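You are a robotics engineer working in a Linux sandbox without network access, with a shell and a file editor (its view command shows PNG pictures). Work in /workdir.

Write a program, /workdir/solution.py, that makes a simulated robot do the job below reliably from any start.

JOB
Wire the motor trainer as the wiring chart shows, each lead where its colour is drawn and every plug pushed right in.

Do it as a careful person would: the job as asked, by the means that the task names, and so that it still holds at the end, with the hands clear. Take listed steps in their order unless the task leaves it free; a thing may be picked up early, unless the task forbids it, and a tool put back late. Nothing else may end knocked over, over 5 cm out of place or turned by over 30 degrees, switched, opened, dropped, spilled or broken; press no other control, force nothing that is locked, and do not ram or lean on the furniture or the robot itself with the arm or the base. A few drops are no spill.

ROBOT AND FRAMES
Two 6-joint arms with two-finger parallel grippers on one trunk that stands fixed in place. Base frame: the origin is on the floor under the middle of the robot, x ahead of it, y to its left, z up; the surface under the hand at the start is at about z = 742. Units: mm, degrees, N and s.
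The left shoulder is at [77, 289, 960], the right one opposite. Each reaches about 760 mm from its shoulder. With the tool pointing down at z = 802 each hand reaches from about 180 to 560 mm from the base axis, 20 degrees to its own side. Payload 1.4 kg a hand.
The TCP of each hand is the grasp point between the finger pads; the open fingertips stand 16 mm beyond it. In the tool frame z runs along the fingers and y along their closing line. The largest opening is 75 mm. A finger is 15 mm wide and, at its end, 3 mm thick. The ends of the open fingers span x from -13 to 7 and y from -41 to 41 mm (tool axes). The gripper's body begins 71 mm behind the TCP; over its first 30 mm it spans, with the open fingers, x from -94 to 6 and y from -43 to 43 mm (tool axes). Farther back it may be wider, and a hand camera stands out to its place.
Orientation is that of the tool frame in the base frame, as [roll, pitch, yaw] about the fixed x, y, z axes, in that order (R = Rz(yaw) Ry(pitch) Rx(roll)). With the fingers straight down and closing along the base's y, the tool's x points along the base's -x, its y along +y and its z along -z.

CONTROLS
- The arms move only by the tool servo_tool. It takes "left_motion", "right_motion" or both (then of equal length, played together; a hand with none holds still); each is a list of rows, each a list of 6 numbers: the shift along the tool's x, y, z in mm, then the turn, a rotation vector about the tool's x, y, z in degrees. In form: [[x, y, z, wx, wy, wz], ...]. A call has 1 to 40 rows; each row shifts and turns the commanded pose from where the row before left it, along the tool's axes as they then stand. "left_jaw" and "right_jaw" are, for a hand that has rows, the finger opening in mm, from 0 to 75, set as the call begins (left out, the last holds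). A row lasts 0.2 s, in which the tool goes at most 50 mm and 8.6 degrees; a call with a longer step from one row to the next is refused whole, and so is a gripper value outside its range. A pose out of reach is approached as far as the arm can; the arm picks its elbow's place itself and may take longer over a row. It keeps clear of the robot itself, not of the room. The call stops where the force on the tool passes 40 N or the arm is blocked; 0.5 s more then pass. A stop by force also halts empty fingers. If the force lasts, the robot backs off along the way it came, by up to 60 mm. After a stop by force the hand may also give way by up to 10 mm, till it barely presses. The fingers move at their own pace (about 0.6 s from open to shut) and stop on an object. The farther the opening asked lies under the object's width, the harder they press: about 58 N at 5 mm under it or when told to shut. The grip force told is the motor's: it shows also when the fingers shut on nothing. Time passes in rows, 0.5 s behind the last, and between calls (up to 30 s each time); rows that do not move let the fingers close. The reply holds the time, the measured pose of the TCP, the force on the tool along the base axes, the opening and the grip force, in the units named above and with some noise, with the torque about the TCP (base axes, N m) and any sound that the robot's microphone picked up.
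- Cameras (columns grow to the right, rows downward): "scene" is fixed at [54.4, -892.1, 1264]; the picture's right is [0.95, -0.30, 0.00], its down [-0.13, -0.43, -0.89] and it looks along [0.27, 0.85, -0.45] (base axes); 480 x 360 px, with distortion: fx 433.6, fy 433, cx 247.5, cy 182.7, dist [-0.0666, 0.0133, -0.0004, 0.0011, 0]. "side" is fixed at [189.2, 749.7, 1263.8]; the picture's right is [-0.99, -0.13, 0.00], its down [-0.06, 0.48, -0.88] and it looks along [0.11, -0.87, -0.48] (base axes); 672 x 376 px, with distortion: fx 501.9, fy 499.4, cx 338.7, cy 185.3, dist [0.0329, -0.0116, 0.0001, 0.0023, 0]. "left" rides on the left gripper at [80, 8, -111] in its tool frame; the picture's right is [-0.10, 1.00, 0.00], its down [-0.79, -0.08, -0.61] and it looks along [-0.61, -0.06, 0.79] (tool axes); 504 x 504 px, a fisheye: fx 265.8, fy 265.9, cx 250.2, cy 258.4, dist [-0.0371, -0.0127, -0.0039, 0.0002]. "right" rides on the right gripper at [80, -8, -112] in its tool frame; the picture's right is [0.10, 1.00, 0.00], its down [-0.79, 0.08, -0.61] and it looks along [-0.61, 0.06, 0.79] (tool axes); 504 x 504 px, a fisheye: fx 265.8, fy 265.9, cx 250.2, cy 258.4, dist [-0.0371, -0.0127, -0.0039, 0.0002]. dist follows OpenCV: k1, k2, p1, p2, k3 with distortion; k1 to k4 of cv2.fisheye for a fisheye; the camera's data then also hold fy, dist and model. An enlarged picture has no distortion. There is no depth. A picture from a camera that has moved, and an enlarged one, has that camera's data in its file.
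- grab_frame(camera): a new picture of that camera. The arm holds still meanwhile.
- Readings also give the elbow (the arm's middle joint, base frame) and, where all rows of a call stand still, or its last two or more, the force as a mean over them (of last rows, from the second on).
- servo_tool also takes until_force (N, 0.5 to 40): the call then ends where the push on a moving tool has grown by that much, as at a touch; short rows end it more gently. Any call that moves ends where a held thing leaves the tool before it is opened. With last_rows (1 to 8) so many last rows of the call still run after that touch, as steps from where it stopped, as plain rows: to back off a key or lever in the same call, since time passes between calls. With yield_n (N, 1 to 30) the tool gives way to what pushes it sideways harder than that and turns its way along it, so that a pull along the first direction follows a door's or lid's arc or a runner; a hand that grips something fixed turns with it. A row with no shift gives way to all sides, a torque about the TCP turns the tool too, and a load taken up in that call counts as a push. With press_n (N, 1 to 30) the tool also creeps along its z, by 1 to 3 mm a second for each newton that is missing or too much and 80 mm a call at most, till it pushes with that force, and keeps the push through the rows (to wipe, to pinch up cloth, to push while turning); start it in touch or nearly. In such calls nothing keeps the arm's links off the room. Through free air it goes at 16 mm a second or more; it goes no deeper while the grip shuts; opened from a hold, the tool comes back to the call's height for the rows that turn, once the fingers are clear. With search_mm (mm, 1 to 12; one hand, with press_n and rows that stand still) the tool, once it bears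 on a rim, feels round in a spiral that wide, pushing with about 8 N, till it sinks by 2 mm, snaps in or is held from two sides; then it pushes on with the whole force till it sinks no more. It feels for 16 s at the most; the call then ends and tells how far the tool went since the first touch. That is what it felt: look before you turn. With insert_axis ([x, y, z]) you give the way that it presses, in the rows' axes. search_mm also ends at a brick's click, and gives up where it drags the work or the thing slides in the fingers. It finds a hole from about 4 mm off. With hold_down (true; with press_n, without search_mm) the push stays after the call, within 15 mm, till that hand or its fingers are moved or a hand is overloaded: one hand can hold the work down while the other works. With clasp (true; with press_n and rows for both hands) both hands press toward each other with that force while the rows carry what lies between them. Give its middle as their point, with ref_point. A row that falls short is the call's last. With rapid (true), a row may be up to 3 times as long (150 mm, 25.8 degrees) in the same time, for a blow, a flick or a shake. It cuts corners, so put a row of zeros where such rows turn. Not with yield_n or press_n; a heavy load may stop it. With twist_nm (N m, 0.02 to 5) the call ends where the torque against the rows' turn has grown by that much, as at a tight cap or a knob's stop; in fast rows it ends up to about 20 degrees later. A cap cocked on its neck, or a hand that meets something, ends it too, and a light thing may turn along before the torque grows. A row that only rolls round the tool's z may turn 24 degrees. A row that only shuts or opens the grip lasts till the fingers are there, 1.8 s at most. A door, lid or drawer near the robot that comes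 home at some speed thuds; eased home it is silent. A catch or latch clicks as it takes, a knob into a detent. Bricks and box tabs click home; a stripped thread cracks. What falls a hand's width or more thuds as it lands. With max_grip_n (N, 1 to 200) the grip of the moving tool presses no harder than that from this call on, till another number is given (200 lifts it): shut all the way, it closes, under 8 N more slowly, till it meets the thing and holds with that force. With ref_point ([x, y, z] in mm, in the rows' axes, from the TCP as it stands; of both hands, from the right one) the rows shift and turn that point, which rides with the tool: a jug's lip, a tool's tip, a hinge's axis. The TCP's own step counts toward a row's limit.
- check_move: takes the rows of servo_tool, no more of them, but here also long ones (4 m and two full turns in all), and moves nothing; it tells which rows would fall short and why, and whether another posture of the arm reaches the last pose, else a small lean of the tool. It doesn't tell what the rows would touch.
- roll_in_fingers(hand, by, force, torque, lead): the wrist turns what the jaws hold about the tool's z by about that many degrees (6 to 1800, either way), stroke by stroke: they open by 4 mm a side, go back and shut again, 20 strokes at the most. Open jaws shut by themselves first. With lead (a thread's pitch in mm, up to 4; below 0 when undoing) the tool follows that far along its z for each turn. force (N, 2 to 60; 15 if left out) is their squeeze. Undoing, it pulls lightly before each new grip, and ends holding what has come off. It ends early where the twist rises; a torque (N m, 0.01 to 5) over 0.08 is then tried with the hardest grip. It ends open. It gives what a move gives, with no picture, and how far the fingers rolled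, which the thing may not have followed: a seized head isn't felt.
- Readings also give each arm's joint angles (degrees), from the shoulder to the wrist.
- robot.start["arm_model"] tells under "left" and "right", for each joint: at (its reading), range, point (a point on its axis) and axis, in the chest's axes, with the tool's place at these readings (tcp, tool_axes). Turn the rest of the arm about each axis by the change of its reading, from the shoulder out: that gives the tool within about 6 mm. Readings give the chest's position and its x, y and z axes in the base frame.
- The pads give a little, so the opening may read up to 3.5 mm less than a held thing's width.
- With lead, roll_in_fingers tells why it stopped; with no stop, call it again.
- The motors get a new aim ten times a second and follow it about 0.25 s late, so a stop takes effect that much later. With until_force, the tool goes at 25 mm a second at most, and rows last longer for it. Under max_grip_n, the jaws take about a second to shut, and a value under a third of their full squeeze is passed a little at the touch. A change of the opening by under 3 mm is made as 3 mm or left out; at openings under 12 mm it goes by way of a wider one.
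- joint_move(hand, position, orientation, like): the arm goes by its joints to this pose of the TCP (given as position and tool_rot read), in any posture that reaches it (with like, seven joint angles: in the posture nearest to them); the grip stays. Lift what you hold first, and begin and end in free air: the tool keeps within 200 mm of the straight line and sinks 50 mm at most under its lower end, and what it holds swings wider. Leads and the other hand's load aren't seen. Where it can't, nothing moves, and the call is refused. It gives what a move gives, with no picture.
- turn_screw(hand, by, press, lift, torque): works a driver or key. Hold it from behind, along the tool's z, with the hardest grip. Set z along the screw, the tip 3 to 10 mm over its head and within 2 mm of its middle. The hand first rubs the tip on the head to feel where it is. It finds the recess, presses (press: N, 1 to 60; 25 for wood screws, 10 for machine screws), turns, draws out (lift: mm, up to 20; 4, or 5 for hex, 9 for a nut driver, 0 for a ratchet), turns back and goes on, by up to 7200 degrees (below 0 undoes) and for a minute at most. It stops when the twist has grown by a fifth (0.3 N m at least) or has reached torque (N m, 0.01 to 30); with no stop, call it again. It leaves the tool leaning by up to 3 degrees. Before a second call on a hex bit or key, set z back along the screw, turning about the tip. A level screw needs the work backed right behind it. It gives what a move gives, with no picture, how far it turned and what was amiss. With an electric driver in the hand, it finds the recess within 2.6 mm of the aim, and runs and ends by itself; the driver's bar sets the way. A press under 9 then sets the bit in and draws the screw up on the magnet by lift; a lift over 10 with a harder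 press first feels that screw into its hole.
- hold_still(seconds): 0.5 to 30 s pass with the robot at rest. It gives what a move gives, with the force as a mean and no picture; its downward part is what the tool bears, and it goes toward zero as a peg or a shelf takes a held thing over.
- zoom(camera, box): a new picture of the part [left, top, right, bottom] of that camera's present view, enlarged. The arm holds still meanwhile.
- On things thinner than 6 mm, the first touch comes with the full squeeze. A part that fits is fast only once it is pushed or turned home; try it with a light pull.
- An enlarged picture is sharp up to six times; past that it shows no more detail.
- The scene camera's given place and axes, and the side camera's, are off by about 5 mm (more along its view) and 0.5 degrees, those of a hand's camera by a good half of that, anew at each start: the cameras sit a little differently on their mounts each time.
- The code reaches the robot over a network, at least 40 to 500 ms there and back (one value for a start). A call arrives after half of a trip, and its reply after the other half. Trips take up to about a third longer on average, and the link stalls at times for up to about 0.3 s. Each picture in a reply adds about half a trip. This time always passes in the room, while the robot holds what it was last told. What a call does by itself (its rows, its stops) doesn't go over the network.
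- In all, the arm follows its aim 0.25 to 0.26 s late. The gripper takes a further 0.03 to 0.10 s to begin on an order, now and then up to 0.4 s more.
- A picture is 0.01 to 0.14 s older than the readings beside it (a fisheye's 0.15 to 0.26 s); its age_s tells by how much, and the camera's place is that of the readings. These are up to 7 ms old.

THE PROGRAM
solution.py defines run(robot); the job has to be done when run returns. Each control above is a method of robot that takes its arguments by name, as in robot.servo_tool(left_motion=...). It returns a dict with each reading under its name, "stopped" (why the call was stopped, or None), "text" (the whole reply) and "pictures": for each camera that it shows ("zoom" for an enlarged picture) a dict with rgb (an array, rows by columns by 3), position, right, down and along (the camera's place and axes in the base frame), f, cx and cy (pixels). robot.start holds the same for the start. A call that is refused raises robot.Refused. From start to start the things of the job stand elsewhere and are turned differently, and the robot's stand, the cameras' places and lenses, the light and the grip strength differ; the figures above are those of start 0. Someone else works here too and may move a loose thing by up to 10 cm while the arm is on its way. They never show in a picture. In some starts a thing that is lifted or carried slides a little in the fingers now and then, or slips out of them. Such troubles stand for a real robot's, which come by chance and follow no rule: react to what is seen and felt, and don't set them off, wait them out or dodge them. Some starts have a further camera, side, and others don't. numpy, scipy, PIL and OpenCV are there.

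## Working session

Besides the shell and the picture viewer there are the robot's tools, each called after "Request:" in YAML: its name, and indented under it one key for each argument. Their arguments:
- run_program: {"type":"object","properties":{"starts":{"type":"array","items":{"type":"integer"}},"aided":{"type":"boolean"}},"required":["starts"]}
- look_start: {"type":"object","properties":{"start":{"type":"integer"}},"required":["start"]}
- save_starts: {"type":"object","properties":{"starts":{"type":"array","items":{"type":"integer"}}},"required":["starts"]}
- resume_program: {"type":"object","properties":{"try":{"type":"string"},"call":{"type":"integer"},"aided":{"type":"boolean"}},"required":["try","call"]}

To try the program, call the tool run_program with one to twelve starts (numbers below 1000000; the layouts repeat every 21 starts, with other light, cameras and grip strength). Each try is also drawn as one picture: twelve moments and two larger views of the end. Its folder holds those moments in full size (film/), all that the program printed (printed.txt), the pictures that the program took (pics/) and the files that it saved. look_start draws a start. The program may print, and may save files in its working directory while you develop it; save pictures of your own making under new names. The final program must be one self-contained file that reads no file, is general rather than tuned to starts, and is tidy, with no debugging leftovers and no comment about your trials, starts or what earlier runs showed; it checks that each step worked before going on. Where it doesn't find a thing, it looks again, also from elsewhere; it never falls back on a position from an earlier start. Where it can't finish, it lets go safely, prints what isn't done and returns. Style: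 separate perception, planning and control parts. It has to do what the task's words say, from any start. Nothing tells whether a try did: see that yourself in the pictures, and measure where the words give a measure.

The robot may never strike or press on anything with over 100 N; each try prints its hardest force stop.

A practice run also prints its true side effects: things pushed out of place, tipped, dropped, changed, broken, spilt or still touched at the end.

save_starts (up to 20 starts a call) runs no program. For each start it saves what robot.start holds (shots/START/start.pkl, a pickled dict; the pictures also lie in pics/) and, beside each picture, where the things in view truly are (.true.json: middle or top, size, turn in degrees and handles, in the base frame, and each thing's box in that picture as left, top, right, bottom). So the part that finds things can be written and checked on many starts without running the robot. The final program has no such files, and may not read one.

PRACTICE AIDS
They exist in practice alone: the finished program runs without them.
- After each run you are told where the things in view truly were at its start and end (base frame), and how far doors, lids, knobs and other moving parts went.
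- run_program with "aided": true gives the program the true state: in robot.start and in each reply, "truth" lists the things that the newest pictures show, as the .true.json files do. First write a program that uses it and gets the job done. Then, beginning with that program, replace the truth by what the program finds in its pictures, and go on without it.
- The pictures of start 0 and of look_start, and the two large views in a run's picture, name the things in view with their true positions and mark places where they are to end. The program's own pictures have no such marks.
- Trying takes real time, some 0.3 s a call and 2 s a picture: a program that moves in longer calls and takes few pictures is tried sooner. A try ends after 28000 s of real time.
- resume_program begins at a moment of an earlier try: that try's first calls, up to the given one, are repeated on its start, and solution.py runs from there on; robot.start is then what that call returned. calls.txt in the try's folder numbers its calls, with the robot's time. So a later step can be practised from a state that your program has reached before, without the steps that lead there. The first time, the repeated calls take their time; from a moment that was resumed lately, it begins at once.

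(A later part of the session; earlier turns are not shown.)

View /workdir/v/a.png

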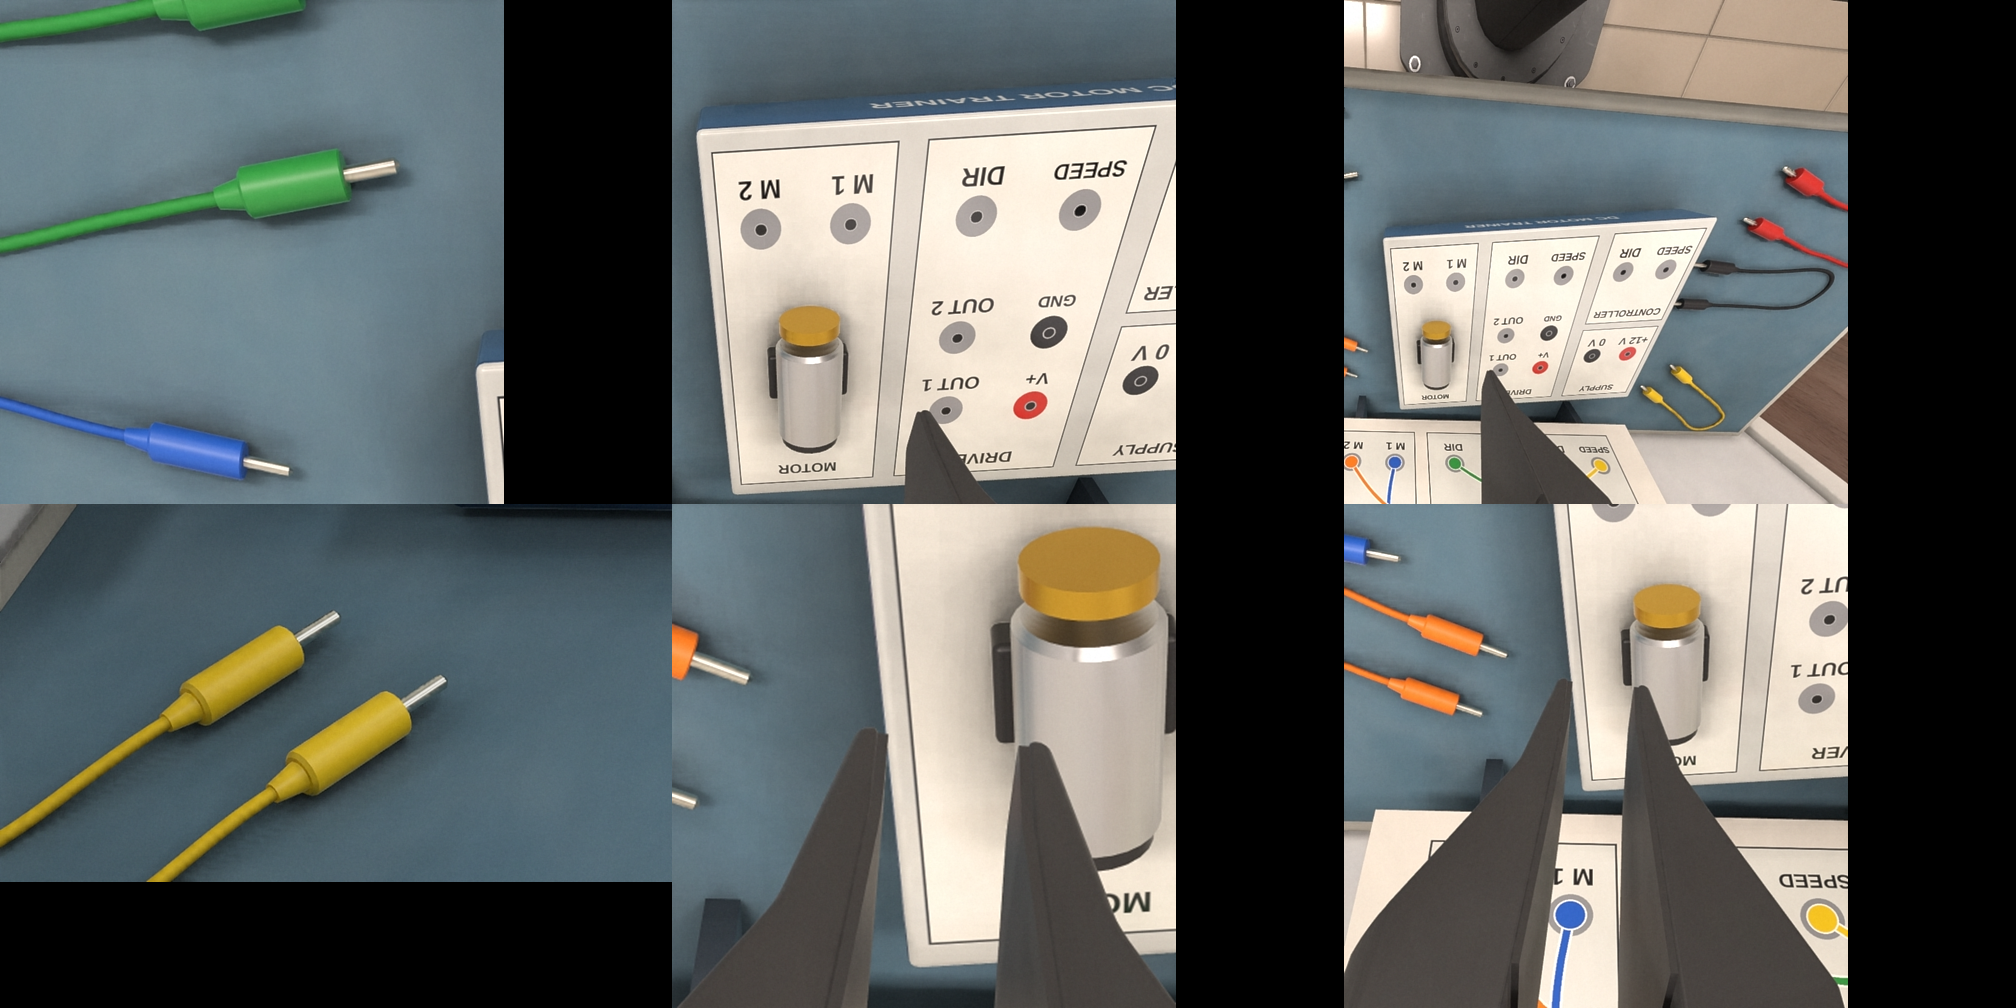

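```bash
mkdir -p /workdir/dev; cd /workdir/dev; cat > base.py <<'E'
import numpy as np, cv2, json, pickle, os
from scipy.spatial.transform import Rotation as Rot
from scipy.optimize import least_squares
from PIL import Image
np.set_printoptions(precision=2,suppress=True,linewidth=170)
def unit(v): v=np.asarray(v,float); return v/np.linalg.norm(v,axis=-1,keepdims=True)
def rotv(v): return Rot.from_rotvec(v,degrees=True).as_matrix()
def vrot(R): return Rot.from_matrix(R).as_rotvec(degrees=True)
def pose(R,p):
    T=np.eye(4);T[:3,:3]=R;T[:3,3]=p;return T
def inv(T): return pose(T[:3,:3].T,-T[:3,:3].T@T[:3,3])
def app(T,P): return np.asarray(P,float)@T[:3,:3].T+T[:3,3]
def ortho(R):
    u,s,v=np.linalg.svd(R);return u@v
class Pic:
    def __init__(s,d):
        s.d=d; s.rgb=np.asarray(d['rgb']); s.T=pose(ortho(np.array([d['right'],d['down'],d['along']]).T),d['position'])
        s.f=np.array([d['f'],d.get('fy',d['f'])]); s.c=np.array([d['cx'],d['cy']]); s.model=d.get('model'); s.dist=np.array(d.get('dist',[0]*5),float)
    def px(s,P):
        P=np.asarray(P,float)
        if s.model=='fisheye':
            r=np.hypot(P[...,0],P[...,1])+1e-12; t=np.arctan2(r,P[...,2]); k=s.dist; t2=t*t
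            u=P[...,:2]*(t*(1+t2*(k[0]+t2*(k[1]+t2*(k[2]+t2*k[3]))))/r)[...,None]
        else:
            u=P[...,:2]/np.maximum(P[...,2:],1e-6)
            if s.model:
                k1,k2,p1,p2,k3=s.dist; x,y=u[...,0],u[...,1]; r2=np.minimum(x*x+y*y,2); g=1+r2*(k1+r2*(k2+r2*k3))
                u=np.stack([x*g+2*p1*x*y+p2*(r2+2*x*x),y*g+p1*(r2+2*y*y)+2*p2*x*y],-1)
        return u*s.f+s.c
    def ray(s,uv):
        uv=np.asarray(uv,float); u=(uv-s.c)/s.f
        if s.model=='fisheye':
            r=np.linalg.norm(u,axis=-1)+1e-12; t=r.copy(); k=s.dist
            for _ in range(12):
                t2=t*t; t=np.minimum(r/(1+t2*(k[0]+t2*(k[1]+t2*(k[2]+t2*k[3])))),1.45)
            return np.concatenate([u*(np.sin(t)/r)[...,None],np.cos(t)[...,None]],-1)
        x=u.copy()
        if s.model:
            for _ in range(10): x=x+u-(s.px(np.concatenate([x,np.ones_like(x[...,:1])],-1))-s.c)/s.f
        return unit(np.concatenate([x,np.ones_like(x[...,:1])],-1))
    def proj(s,P,T=None): return s.px(app(inv(s.T if T is None else T),P))
    def hit(s,uv,z,T=None):
        T=s.T if T is None else T
        d=s.ray(uv)@T[:3,:3].T; return T[:3,3]+d*((z-T[2,3])/d[...,2])[...,None]
    def rect(s,o,ex,ey,n,m,T=None):
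        j,i=np.meshgrid(np.arange(n),np.arange(m)); P=np.asarray(o,float)+j[...,None]*np.asarray(ex,float)+i[...,None]*np.asarray(ey,float)
        uv=s.proj(P,T).astype(np.float32); return cv2.remap(s.rgb,uv[...,0],uv[...,1],cv2.INTER_CUBIC)
def load(path):
    d=json.load(open(path[:-4]+'.json')); d['rgb']=np.array(Image.open(path).convert('RGB')); return Pic(d)
def mont(ims,out,cols,scale=1.0):
    ims=[Image.open(f).convert('RGB') if isinstance(f,str) else Image.fromarray(f) for f in ims]
    ims=[i.resize((int(i.width*scale),int(i.height*scale)),Image.LANCZOS) for i in ims]
    w=max(i.width for i in ims);h=max(i.height for i in ims); rows=(len(ims)+cols-1)//cols
    M=Image.new('RGB',(w*cols,h*rows))
    for k,i in enumerate(ims): M.paste(i,((k%cols)*w,(k//cols)*h))
    M.save(out)
def tcp(r,h): return pose(Rot.from_euler('xyz',r[h+'_tool_rot'],degrees=True).as_matrix(),r[h+'_position'])
E
python3 -c "
from base import *
ims=[]
for f in ['003_zoom','002_zoom','000_side','000_scene']:
    p=load('../runs/003_start0/pics/%s.png'%f)
    ims.append(p.rect([560,160,782],[0,-.5,0],[-.5,0,0],800,640))
mont(ims,'../v/a.png',2)
for s in range(20):
    d=pickle.load(open(f'../shots/{s}/start.pkl','rb'))
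    for h in ['left','right']:
        if s<5:
          X=inv(tcp(d,h))@Pic(d['pictures'][h]).T; print(s,h,X[:3,3],vrot(X[:3,:3]),d['pictures'][h]['cx'],d['pictures'][h]['cy'],d['pictures'][h]['dist'])
"
```

```text
0 left [  79.64    8.64 -110.79] [-28.41 -31.44  91.75] 250.2 258.4 [-0.04 -0.01 -0.    0.  ]
0 right [  79.91   -7.08 -111.4 ] [-30.49 -27.81  81.13] 250.2 258.4 [-0.04 -0.01 -0.    0.  ]
1 left [  79.82    6.95 -110.81] [-28.57 -31.35  91.81] 250.2 258.4 [-0.04 -0.01 -0.    0.  ]
1 right [  80.15   -8.   -111.54] [-30.61 -27.71  81.21] 250.2 258.4 [-0.04 -0.01 -0.    0.  ]
2 left [  80.38    8.62 -110.52] [-28.33 -31.41  91.8 ] 250.2 258.4 [-0.04 -0.01 -0.    0.  ]
2 right [  80.05   -7.57 -111.17] [-30.5  -27.72  81.08] 250.2 258.4 [-0.04 -0.01 -0.    0.  ]
3 left [  80.92    8.49 -110.27] [-28.42 -31.36  91.73] 250.2 258.4 [-0.04 -0.01 -0.    0.  ]
3 right [  80.42   -7.64 -110.9 ] [-30.56 -27.76  81.07] 250.2 258.4 [-0.04 -0.01 -0.    0.  ]
4 left [  80.83    7.94 -110.76] [-28.4  -31.28  91.83] 250.2 258.4 [-0.04 -0.01 -0.    0.  ]
4 right [  80.61   -7.68 -111.14] [-30.55 -27.73  81.14] 250.2 258.4 [-0.04 -0.01 -0.    0.  ]
```

View /workdir/v/a.png

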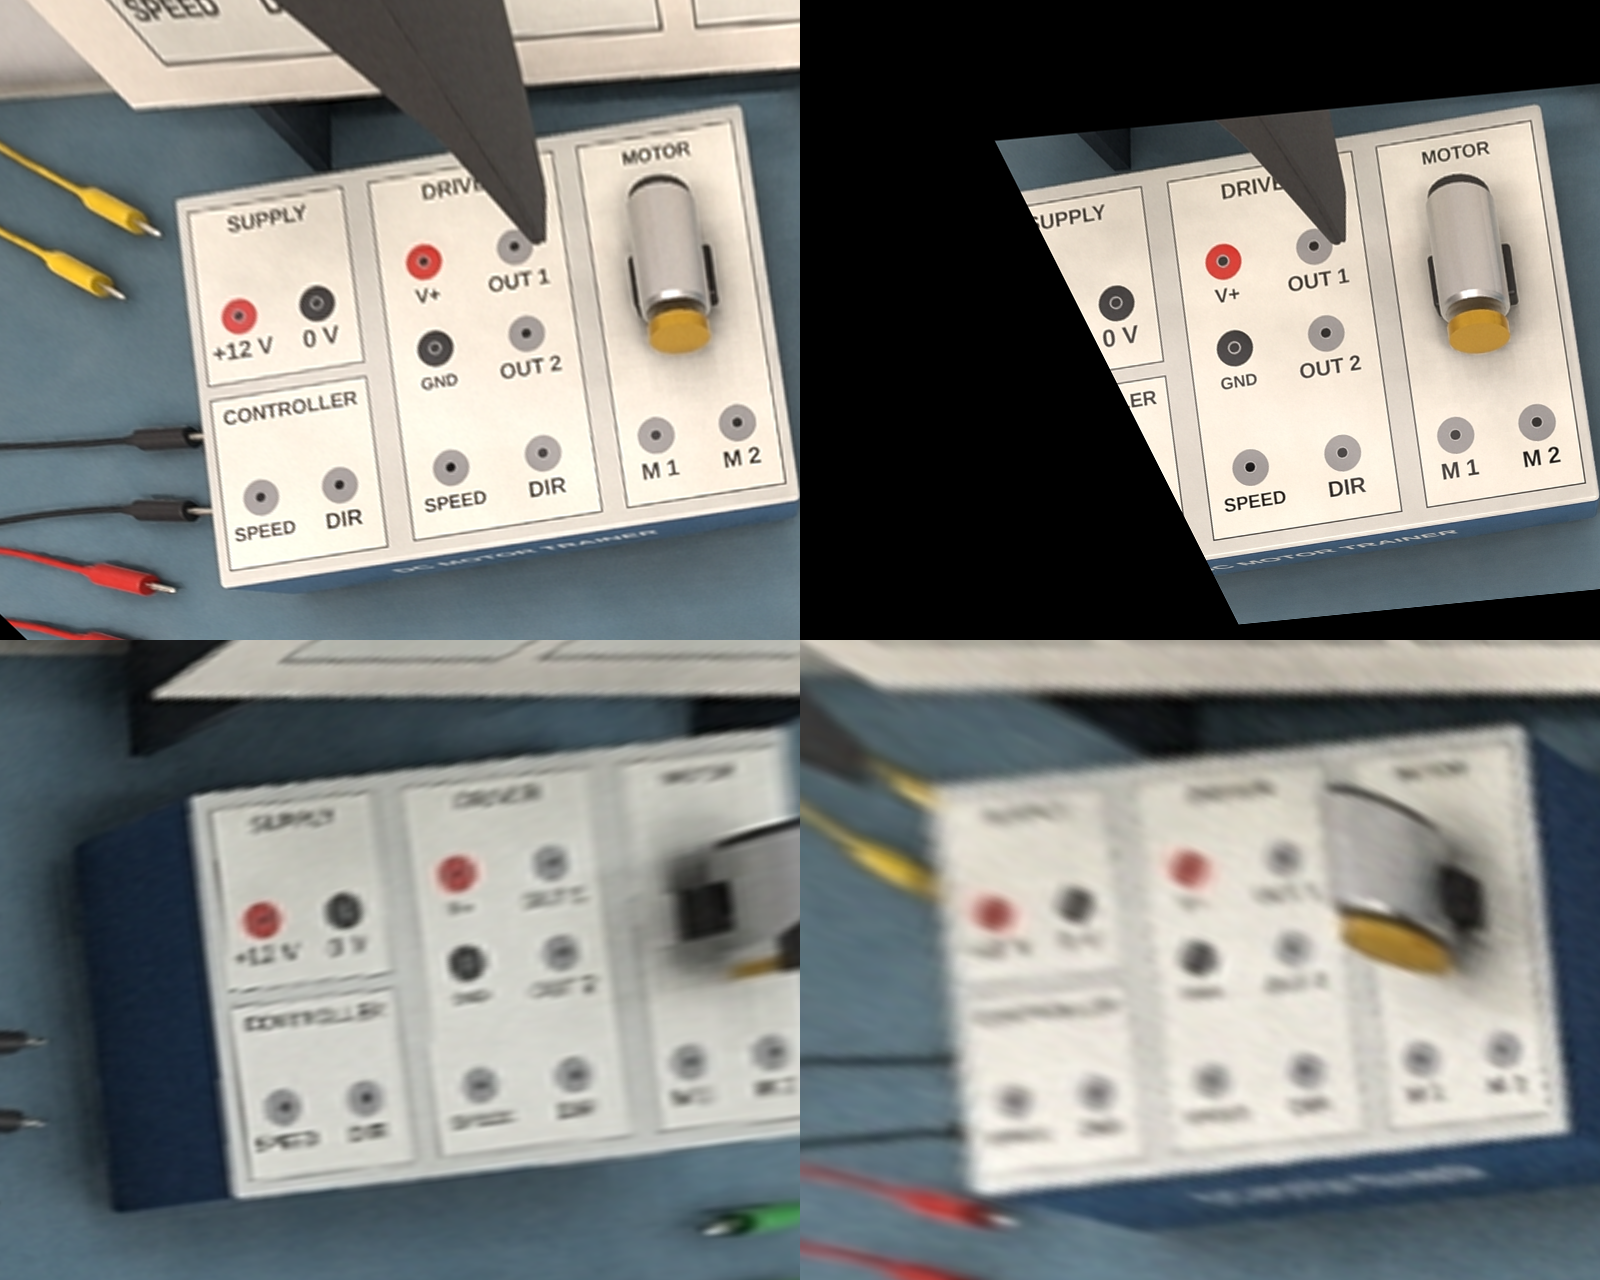

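```bash
cd /workdir/dev; cat > kin.py <<'E'
from base import *
SIDE={'left':1,'right':-1}
L1,L2,OFF,L3=264.0,252.2,13.77,73.8
WT=np.array([44.,0,166.4])
LO=np.array([-148,-88,2,-88,2,-118.]);HI=np.array([173,118,175,88,178,118.])
def Rz(a):
    c,s=np.cos(np.radians(a)),np.sin(np.radians(a));return np.array([[c,-s,0],[s,c,0],[0,0,1]])
def Ry(a):
    c,s=np.cos(np.radians(a)),np.sin(np.radians(a));return np.array([[c,0,s],[0,1,0],[-s,0,c]])
def Rx(a):
    c,s=np.cos(np.radians(a)),np.sin(np.radians(a));return np.array([[1,0,0],[0,c,-s],[0,s,c]])
def fk(h,q,full=False):
    s=SIDE[h]; R=Rz(-s*q[0]); p=np.array([60.,300*s,960.]); pts=[p]; ax=[np.array([0,0,-s])]
    p=p+R[:,0]*20; pts.append(p); ax.append(R[:,1])
    p=p+(R@Ry(q[1]))[:,2]*L1; pts.append(p); ax.append(R[:,1])
    p=p+(R@Ry(q[1]+q[2]-OFF))[:,2]*L2; pts.append(p); ax.append(R[:,1])
    R=R@Ry(q[1]+q[2]+q[3]); p=p+R[:,2]*L3; pts.append(p); ax.append(-s*R[:,0])
    R=R@Rx(-s*(q[4]-90)); pts.append(p); ax.append(-s*R[:,2]); R=R@Rz(-s*q[5])
    T=pose(R,p+R@WT)
    return (T,np.array(pts),np.array(ax)) if full else T
def ik(h,T):
    s=SIDE[h]; R=T[:3,:3]; W=T[:3,3]-R@WT-[60,300*s,960]
    a=np.degrees(np.arctan2(W[1],W[0])); M=Rz(a).T@R; z=M[:,2]
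    phi=np.degrees(np.arctan2(z[0],z[2]))%360; e=np.degrees(np.arcsin(np.clip(-z[1],-1,1)))
    N=(Ry(phi)@Rx(e)).T@M; g=np.degrees(np.arctan2(N[1,0],N[0,0]))
    r=np.hypot(W[0],W[1])-20-L3*np.sin(np.radians(phi)); zz=W[2]-L3*np.cos(np.radians(phi)); D=np.hypot(r,zz)
    c=(D*D-L1*L1-L2*L2)/(2*L1*L2)
    if abs(c)>1: return None
    el=np.degrees(np.arccos(c)); b=np.degrees(np.arctan2(r,zz)-np.arctan2(L2*np.sin(np.radians(el)),L1+L2*c))
    return np.array([-s*a,b,el+OFF,phi-b-el-OFF,90-s*e,-s*g])
def margin(h,T):
    q=ik(h,T)
    if q is None: return -99
    return min((q-LO).min(),(HI-q).min(),q[2]-OFF-12)
def joints(r,h): return np.delete(np.array(r[h+'_joint angles'],float),2)
def tool(p,az,tilt=0,side=0):
    "az: azimuth of the body side (-x); tilt: fingers lean toward it"
    return pose(Rz(az)@Ry(180-tilt)@Rx(side),p)
def rows(A,B,mm=25,deg=5,n=None):
    w=vrot(A[:3,:3].T@B[:3,:3]); d=B[:3,3]-A[:3,3]
    n=n or int(max(1,np.ceil(np.linalg.norm(d)/mm),np.ceil(np.linalg.norm(w)/deg)))
    return [[*map(float,(A[:3,:3]@rotv(w*k/n)).T@d/n),*map(float,w/n)] for k in range(n)]
if __name__=='__main__':
    for s in range(3):
        d=pickle.load(open(f'../shots/{s}/start.pkl','rb'))
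        for h in SIDE:
            m=d['arm_model'][h]; q=np.delete(m['at'],2); T=fk(h,q)
            print(T[:3,3]-[0,0,960]-m['tcp'],vrot(T[:3,:3].T@np.array(m['tool_axes']).T),ik(h,T)-q, T[:3,3]-d[h+'_position'])
E
python3 kin.py
cat > ../solution.py <<'E'
import sys; sys.path.insert(0,'/workdir/dev')
from kin import *
def run(robot):
    log=[]; r=robot.start
    cmd={h:tcp(r,h) for h in SIDE}
    def go(h,T):
        R=rows(cmd[h],T)
        while R:
            r=robot.servo_tool(**{h+'_motion':R[:40]}); R=R[40:]
        cmd[h]=T; M=tcp(r,h)
        print(h,T[:3,3],'err',M[:3,3]-T[:3,3],vrot(M[:3,:3]@T[:3,:3].T),'F',r[h+'_force'],r['stopped'],'fk',fk(h,joints(r,h))[:3,3]-M[:3,3],r['clock'])
        return r
    rng=np.random.default_rng(0)
    for h in SIDE:
        s=SIDE[h]; o='left' if h=='right' else 'right'
        go(o,tool([280,-s*400,980],0))
        n=0
        while n<20:
            p=[rng.uniform(330,430),-60+rng.uniform(-120,120)+s*30,rng.uniform(880,950)]
            T=tool(p,np.degrees(np.arctan2(p[1]-300*s,p[0]-60))+rng.uniform(-70,70),rng.uniform(-25,25),rng.uniform(-15,15))
            if margin(h,T)<5 or app(T,[-94,0,-71])[0]>490 or app(T,[90,0,-111])[0]<230: continue
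            n+=1
            go(h,T); r=robot.hold_still(seconds=0.5); M=tcp(r,h); print('    ',M[:3,3]-T[:3,3],r[h+'_mean force'])
            f=robot.grab_frame(camera=h)['pictures'][h]
            uv=Pic(f).proj([390,-60,792]); uv=np.clip(uv,[130,130],[370,230])
            z=robot.zoom(camera=h,box=[int(uv[0]-110),int(uv[1]-110),int(uv[0]+110),int(uv[1]+110)])['pictures']['zoom']
            log.append(dict(h=h,cmd=T,r={k:v for k,v in r.items() if k!='pictures'},f=f,z=z))
        for k in range(3): go(h,T)
        for k in range(6):
            T=T.copy(); T[0,3]+=0.7; go(h,T)
        for k in range(8):
            T=T.copy(); T[0,3]-=0.7; go(h,T)
    go('right',tool([280,-400,980],0))
    for c,b in (('scene',[190,100,420,272]),('side',[100,20,370,260])):
        log.append(dict(h=c,z=robot.zoom(camera=c,box=b)['pictures']['zoom']))
    pickle.dump(log,open('log.pkl','wb'))
E
```

```text
[-0.02 -0.02  0.14] [-0. -0.  0.] [0. 0. 0. 0. 0. 0.] [-0.02 -0.02  0.04]
[-0.07  0.01  0.12] [0. 0. 0.] [-0.  0.  0. -0.  0. -0.] [-0.17  0.11  0.12]
[-0.11 -0.03  0.14] [-0.   -0.01 -0.  ] [ 0. -0.  0.  0.  0.  0.] [-0.01 -0.23  0.24]
[ 0.02 -0.    0.18] [0. 0. 0.] [ 0.  0.  0. -0.  0.  0.] [-0.18 -0.1   0.28]
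[-0.04 -0.04  0.13] [ 0. -0.  0.] [ 0. -0. -0.  0.  0.  0.] [ 0.16 -0.14 -0.07]
[-0.   -0.03  0.12] [ 0.    0.01 -0.  ] [ 0.  0.  0. -0.  0. -0.] [ 0.1  -0.13  0.12]
```

Request:
run_program:
  starts: [0]

```text
start 0: the program ran to its end; ended at 242 s after 199 calls; force stops 0; side effects: none; picture: runs/004_start0/film.png
truly, at the start (base frame, mm): red patch lead middle [292.0, 246.0, 745.0]; red plug middle [250.0, 156.0, 748.0], turned 162.0 degrees; red plug middle [290.0, 151.0, 748.0], turned 164.0 degrees; black patch lead middle [350.0, 220.0, 745.0]; black plug middle [329.0, 126.0, 748.0], turned -4.0 degrees; black plug middle [371.0, 125.0, 748.0], turned 2.0 degrees; yellow patch lead middle [534.0, 247.0, 745.0]; yellow plug middle [467.0, 177.0, 748.0], turned -29.0 degrees; yellow plug middle [503.0, 155.0, 748.0], turned -29.0 degrees; green patch lead middle [274.0, -375.0, 745.0]; green plug middle [234.0, -287.0, 748.0], turned -169.0 degrees; green plug middle [275.0, -278.0, 748.0], turned 13.0 degrees; blue patch lead middle [358.0, -416.0, 745.0]; blue plug middle [352.0, -319.0, 748.0], turned -9.0 degrees; blue plug middle [393.0, -326.0, 748.0], turned 170.0 degrees; orange patch lead middle [425.0, -369.0, 745.0]
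truly, at the end (base frame, mm): red patch lead middle [292.0, 246.0, 745.0]; red plug middle [250.0, 156.0, 748.0], turned 162.0 degrees; red plug middle [290.0, 151.0, 748.0], turned 164.0 degrees; black patch lead middle [350.0, 220.0, 745.0]; black plug middle [329.0, 126.0, 748.0], turned -4.0 degrees; black plug middle [371.0, 125.0, 748.0], turned 2.0 degrees; yellow patch lead middle [534.0, 247.0, 745.0]; yellow plug middle [467.0, 177.0, 748.0], turned -29.0 degrees; yellow plug middle [503.0, 155.0, 748.0], turned -29.0 degrees; green patch lead middle [274.0, -375.0, 745.0]; green plug middle [234.0, -287.0, 748.0], turned -169.0 degrees; green plug middle [275.0, -278.0, 748.0], turned 13.0 degrees; blue patch lead middle [358.0, -416.0, 745.0]; blue plug middle [352.0, -319.0, 748.0], turned -9.0 degrees; blue plug middle [393.0, -326.0, 748.0], turned 170.0 degrees; orange patch lead middle [425.0, -369.0, 745.0]
.16 -0.12] 215.6
     [-0.2   1.5   0.03] [-1.5, -0.17, -0.34]
right [401.72 -93.72 949.97] err [-0.32 -2.08  0.03] [-0.22  0.07 -0.37] F [3.4, 0.2, 1.4] None fk [-0.11 -0.04  0.15] 219.5
     [-0.42 -0.98 -0.17] [0.17, 0.01, 0.37]
right [401.72 -93.72 949.97] err [-0.52 -0.98 -0.17] [-0.13  0.03 -0.27] F [0.1, 0.0, -0.4] None fk [-0.25  0.25  0.35] 222.3
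right [401.72 -93.72 949.97] err [-0.52 -0.98 -0.17] [-0.13  0.03 -0.27] F [-0.1, 0.4, 0.7] None fk [-0.25  0.25  0.35] 223.3
right [401.72 -93.72 949.97] err [-0.52 -0.98 -0.17] [-0.13  0.03 -0.27] F [-0.4, -0.6, -0.1] None fk [-0.25  0.25  0.35] 224.3
right [402.42 -93.72 949.97] err [-0.92 -1.28 -0.17] [-0.16 -0.06 -0.19] F [-0.3, -0.4, -0.4] None fk [-0.12 -0.07  0.34] 225.2
right [403.12 -93.72 949.97] err [-0.82 -0.88  0.23] [-0.07 -0.09 -0.19] F [-2.6, -1.0, -0.6] None fk [-0.19 -0.08  0.16] 226.2
right [403.82 -93.72 949.97] err [-0.52 -1.18  0.53] [-0.01 -0.22 -0.12] F [-2.7, -0.8, -1.1] None fk [ 0.04 -0.03  0.5 ] 227.2
right [404.52 -93.72 949.97] err [-1.42 -0.78  0.33] [-0.1  -0.18 -0.12] F [-1.1, -0.5, -0.5] None fk [-0.14  0.16  0.04] 228.1
right [405.22 -93.72 949.97] err [-0.62 -0.18 -0.07] [-0.1  -0.18 -0.02] F [-3.6, -1.6, -1.7] None fk [ 0.21 -0.31 -0.02] 229.0
right [405.92 -93.72 949.97] err [-1.22 -0.28  0.03] [-0.01 -0.22 -0.02] F [-1.5, -0.6, -0.1] None fk [ 0.12 -0.2   0.54] 230.0
right [405.22 -93.72 949.97] err [-0.52 -0.28  0.03] [-0.01 -0.22 -0.02] F [-0.7, -0.1, -0.4] None fk [ 0.12 -0.2   0.54] 230.9
right [404.52 -93.72 949.97] err [ 0.38 -0.68  0.23] [-0.01 -0.22 -0.12] F [-0.6, 0.0, -1.2] None fk [ 0.28 -0.4   0.34] 231.9
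right [403.82 -93.72 949.97] err [ 0.68 -0.18 -0.07] [-0.01 -0.22 -0.02] F [1.2, 0.9, 0.8] None fk [-0.05 -0.5   0.2 ] 232.8
right [403.12 -93.72 949.97] err [ 0.88 -0.28 -0.37] [-0.07 -0.09  0.01] F [2.2, 0.6, 1.3] None fk [-0.28  0.    0.06] 233.7
right [402.42 -93.72 949.97] err [ 0.48 -0.78 -1.57] [-0.22  0.07  0.03] F [1.5, 0.6, 0.0] None fk [ 0.09  0.11 -0.06] 234.7
right [401.72 -93.72 949.97] err [ 0.28 -1.08 -2.17] [-0.19  0.16  0.06] F [3.2, 1.4, 0.8] None fk [-0.17 -0.15  0.12] 235.6
right [401.02 -93.72 949.97] err [ 0.58 -0.78 -1.87] [-0.22  0.07  0.03] F [2.0, 0.0, 1.5] None fk [-0.11  0.16  0.04] 236.6
right [400.32 -93.72 949.97] err [ 1.28 -0.78 -1.97] [-0.19  0.16  0.06] F [1.9, 0.9, 0.4] None fk [-0.11  0.16  0.14] 237.6
right [ 280. -400.  980.] err [-0.4  1.9 -1. ] [0.2 0.  0.5] F [-3.1, 1.2, -1.6] None fk [ 0.2  -0.22  0.11] 241.4
```

```bash
cd /workdir; head -24 runs/004_start0/printed.txt | cut -c1-150; cd dev; python3 -c "
from base import *
L=pickle.load(open('../runs/004_start0/log.pkl','rb'))
mont([l['z']['rgb'] for l in L[::4]+L[-1:]],'../v/a.png',4,0.75)"
```

```text
right [ 280. -400.  980.] err [-0.7  0.3  0.2] [-0.4  0.1 -0.1] F [0.4, -0.1, 0.1] None fk [-0.17  0.16  0.28] 2.3
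left [359.97 -48.56 881.98] err [1.53 1.06 3.02] [-0.37 -0.45  0.56] F [0.6, -0.4, 0.7] None fk [ 0.23  0.27 -0.07] 7.2
     [1.33 1.16 2.82] [-1.25, 1.2, 0.08]
left [378.58  63.48 945.38] err [-0.88 -2.18 -2.28] [-0.12  0.33 -0.62] F [-2.5, 2.2, -1.4] None fk [-0.62 -0.11  0.26] 11.9
     [-1.58 -1.88 -1.98] [-0.6, 0.06, -0.31]
left [338.4   49.83 935.1 ] err [ 1.6   1.37 -1.2 ] [0.17 0.27 0.55] F [2.9, -2.9, 1.5] None fk [0.04 0.36 0.4 ] 15.7
     [ 1.1   0.67 -1.2 ] [1.71, -1.19, 0.48]
left [349.95  76.11 905.56] err [-1.15 -1.11  0.84] [-0.25 -0.2   0.23] F [0.1, -1.3, 1.1] None fk [0.26 0.06 0.46] 19.8
     [-1.15 -1.11  0.74] [-2.1, 0.93, -0.48]
left [374.04  79.1  914.99] err [-1.54 -1.5  -1.69] [ 0.26  0.32 -0.21] F [5.5, -3.0, 0.2] None fk [ 0.2  -0.06  0.2 ] 24.4
     [-1.54 -1.3  -1.99] [1.32, -1.13, 0.14]
left [422.74  82.3  881.03] err [-0.54  0.8  -1.13] [-0.09  0.56 -0.19] F [0.2, 0.6, 0.5] None fk [-0.33 -0.18  0.05] 30.0
     [-0.74  0.7  -1.13] [1.33, -0.7, 0.22]
left [344.88  83.43 942.3 ] err [0.02 0.47 1.7 ] [ 0.13 -0.39  0.51] F [-5.1, 3.6, -2.6] None fk [-0.1  -0.25 -0.25] 34.2
     [0.32 0.07 1.5 ] [-1.14, 1.43, -0.2]
left [334.05  25.68 923.01] err [ 0.45  0.42 -1.31] [0.2  0.36 0.78] F [1.5, -1.3, 0.5] None fk [-0.16  0.38  0.47] 41.7
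     [ 0.35  0.42 -1.41] [1.01, -1.02, 0.34]
left [405.8  -26.94 945.04] err [-1.8  -1.66  1.16] [ 0.26 -0.46 -0.24] F [-3.3, 3.1, -1.4] None fk [0.45 0.28 0.22] 45.2
     [-1.   -1.06  1.46] [-1.62, 1.06, -0.68]
left [410.97 -15.49 900.19] err [-1.17 -1.81  1.51] [ 0.06 -0.07 -0.23] F [4.8, -4.1, 1.4] None fk [ 0.02 -0.22  0.42] 50.0
     [-0.57 -1.31  0.31] [0.96, -0.65, 0.37]
left [370.65  68.39 883.01] err [-0.85 -0.89 -1.41] [ 0.48  0.14 -0.21] F [4.9, -2.7, 0.0] None fk [-0.33  0.05 -0.37] 55.5
     [-1.15 -0.39 -2.61] [1.79, -1.05, -0.09]
left [418.01  44.96 926.75] err [-2.31  2.44 -4.15] [0.45 1.03 0.23] F [-1.4, 1.4, -1.7] None fk [0.32 0.34 0.6 ] 59.5
```

View /workdir/v/a.png

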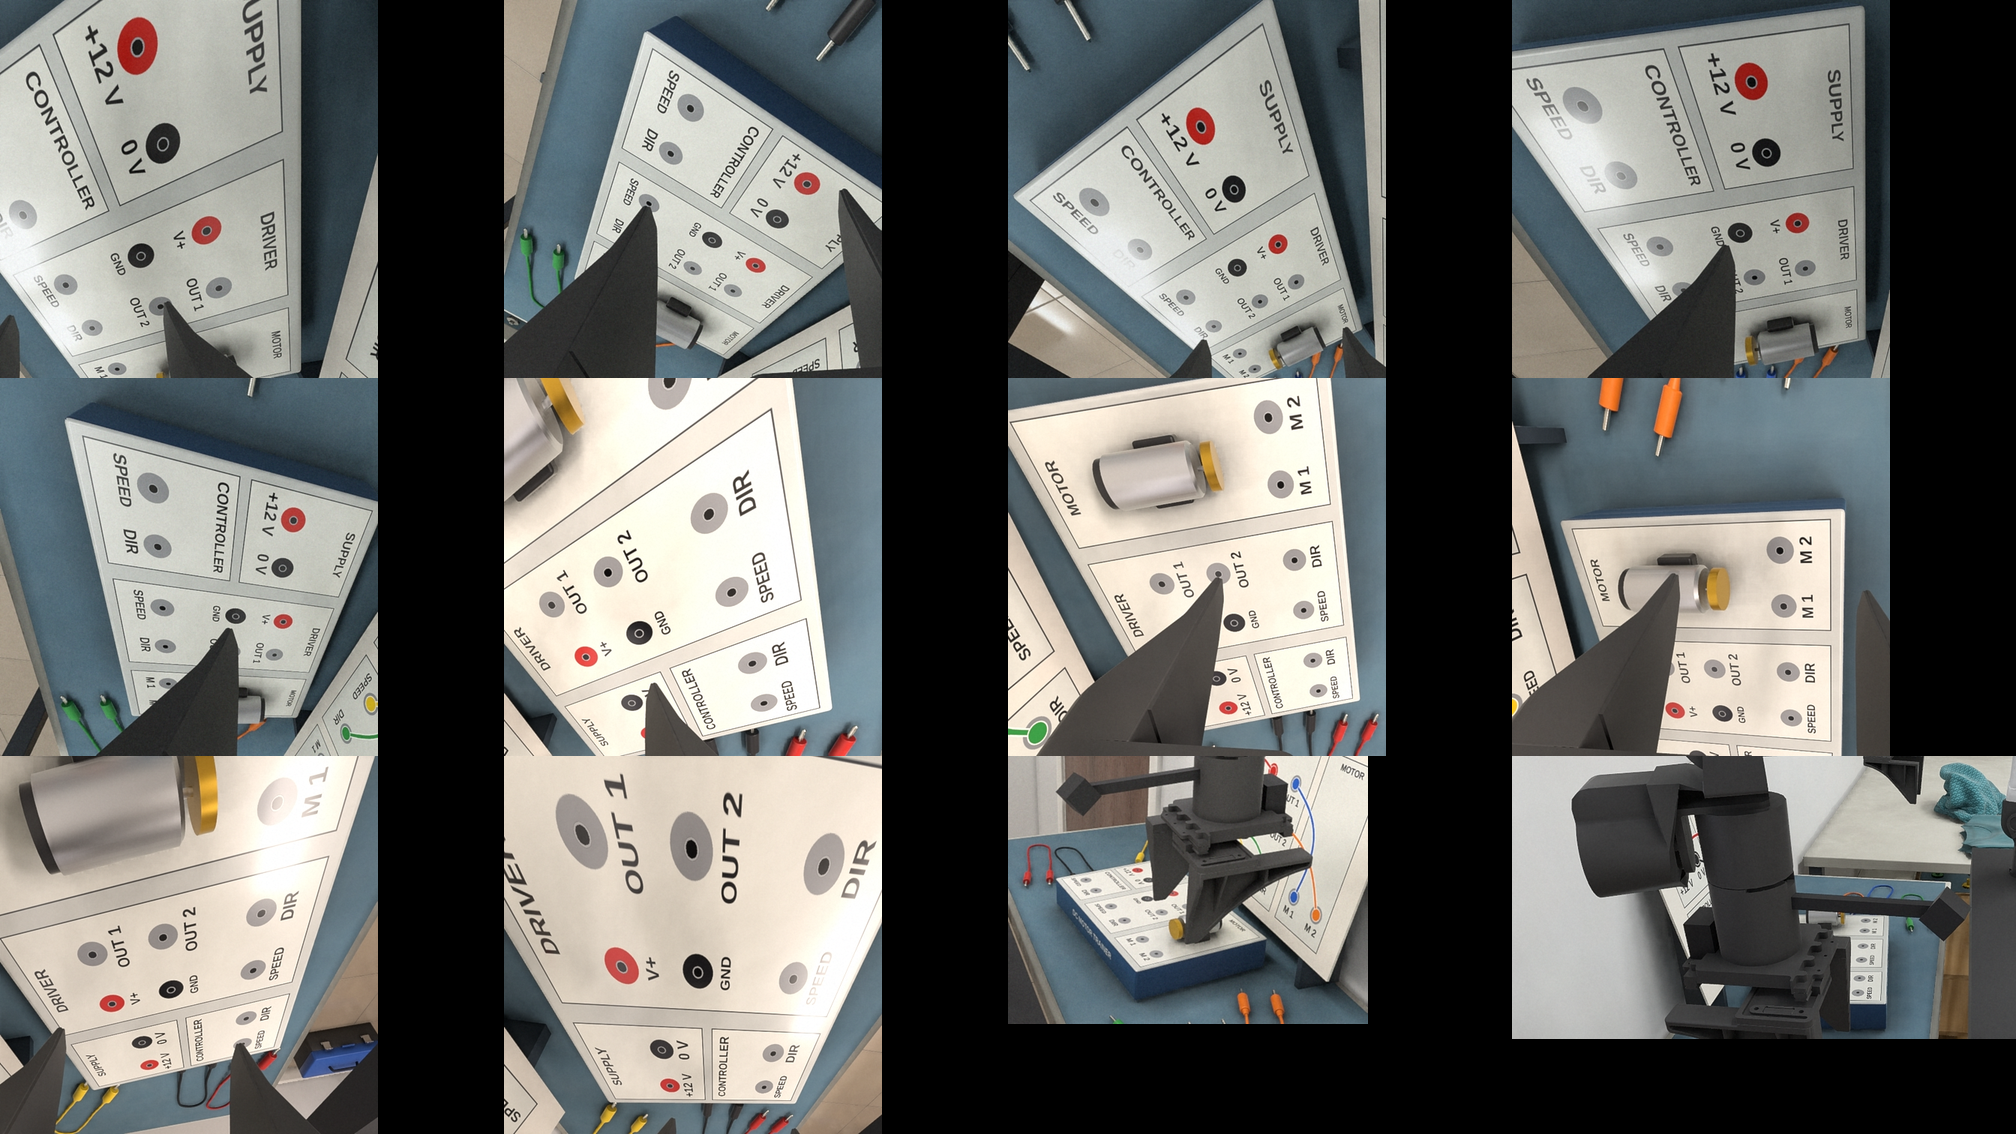

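```bash
cd /workdir/dev; python3 -c "
from base import *
H=cv2.getPerspectiveTransform(np.float32([(175,199),(741,104),(801,499),(222,588)]),np.float32([(-140,100),(140,100),(140,-100),(-140,-100)]))
f=lambda P: cv2.perspectiveTransform(np.float32([P]),H)[0].round(1).tolist()
print(f([(239,316),(317,303),(261,497),(340,485),(424,262),(514,246),(435,348),(526,333),(450,467),(543,453),(656,435),(737,422)]))
for Q in [[(187,211),(344,186),(365,362),(208,387)],[(209,402),(367,376),(388,546),(230,571)],[(368,182),(552,151),(602,512),(413,540)],[(576,146),(731,121),(785,484),(625,507)]]: print(f(Q))
"
```

```text
[[-115.5, 34.79999923706055], [-76.69999694824219, 35.0], [-115.69999694824219, -57.900001525878906], [-76.80000305175781, -58.0], [-22.200000762939453, 46.79999923706055], [22.100000381469727, 47.5], [-22.5, 2.700000047683716], [22.100000381469727, 2.9000000953674316], [-22.899999618530273, -57.70000076293945], [22.299999237060547, -58.0], [76.80000305175781, -57.79999923706055], [115.5999984741211, -57.70000076293945]]
[[-134.8000030517578, 92.80000305175781], [-56.20000076293945, 92.0999984741211], [-57.099998474121094, 1.2999999523162842], [-135.0, 1.5]]
[[-135.39999389648438, -6.199999809265137], [-57.0, -5.800000190734863], [-57.5, -91.9000015258789], [-135.10000610351562, -92.19999694824219]]
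[[-44.20000076293945, 92.0999984741211], [46.70000076293945, 92.30000305175781], [46.20000076293945, -91.4000015258789], [-45.20000076293945, -90.80000305175781]]
[[58.5, 92.69999694824219], [134.10000610351562, 92.30000305175781], [133.60000610351562, -91.5], [57.400001525878906, -90.69999694824219]]
```

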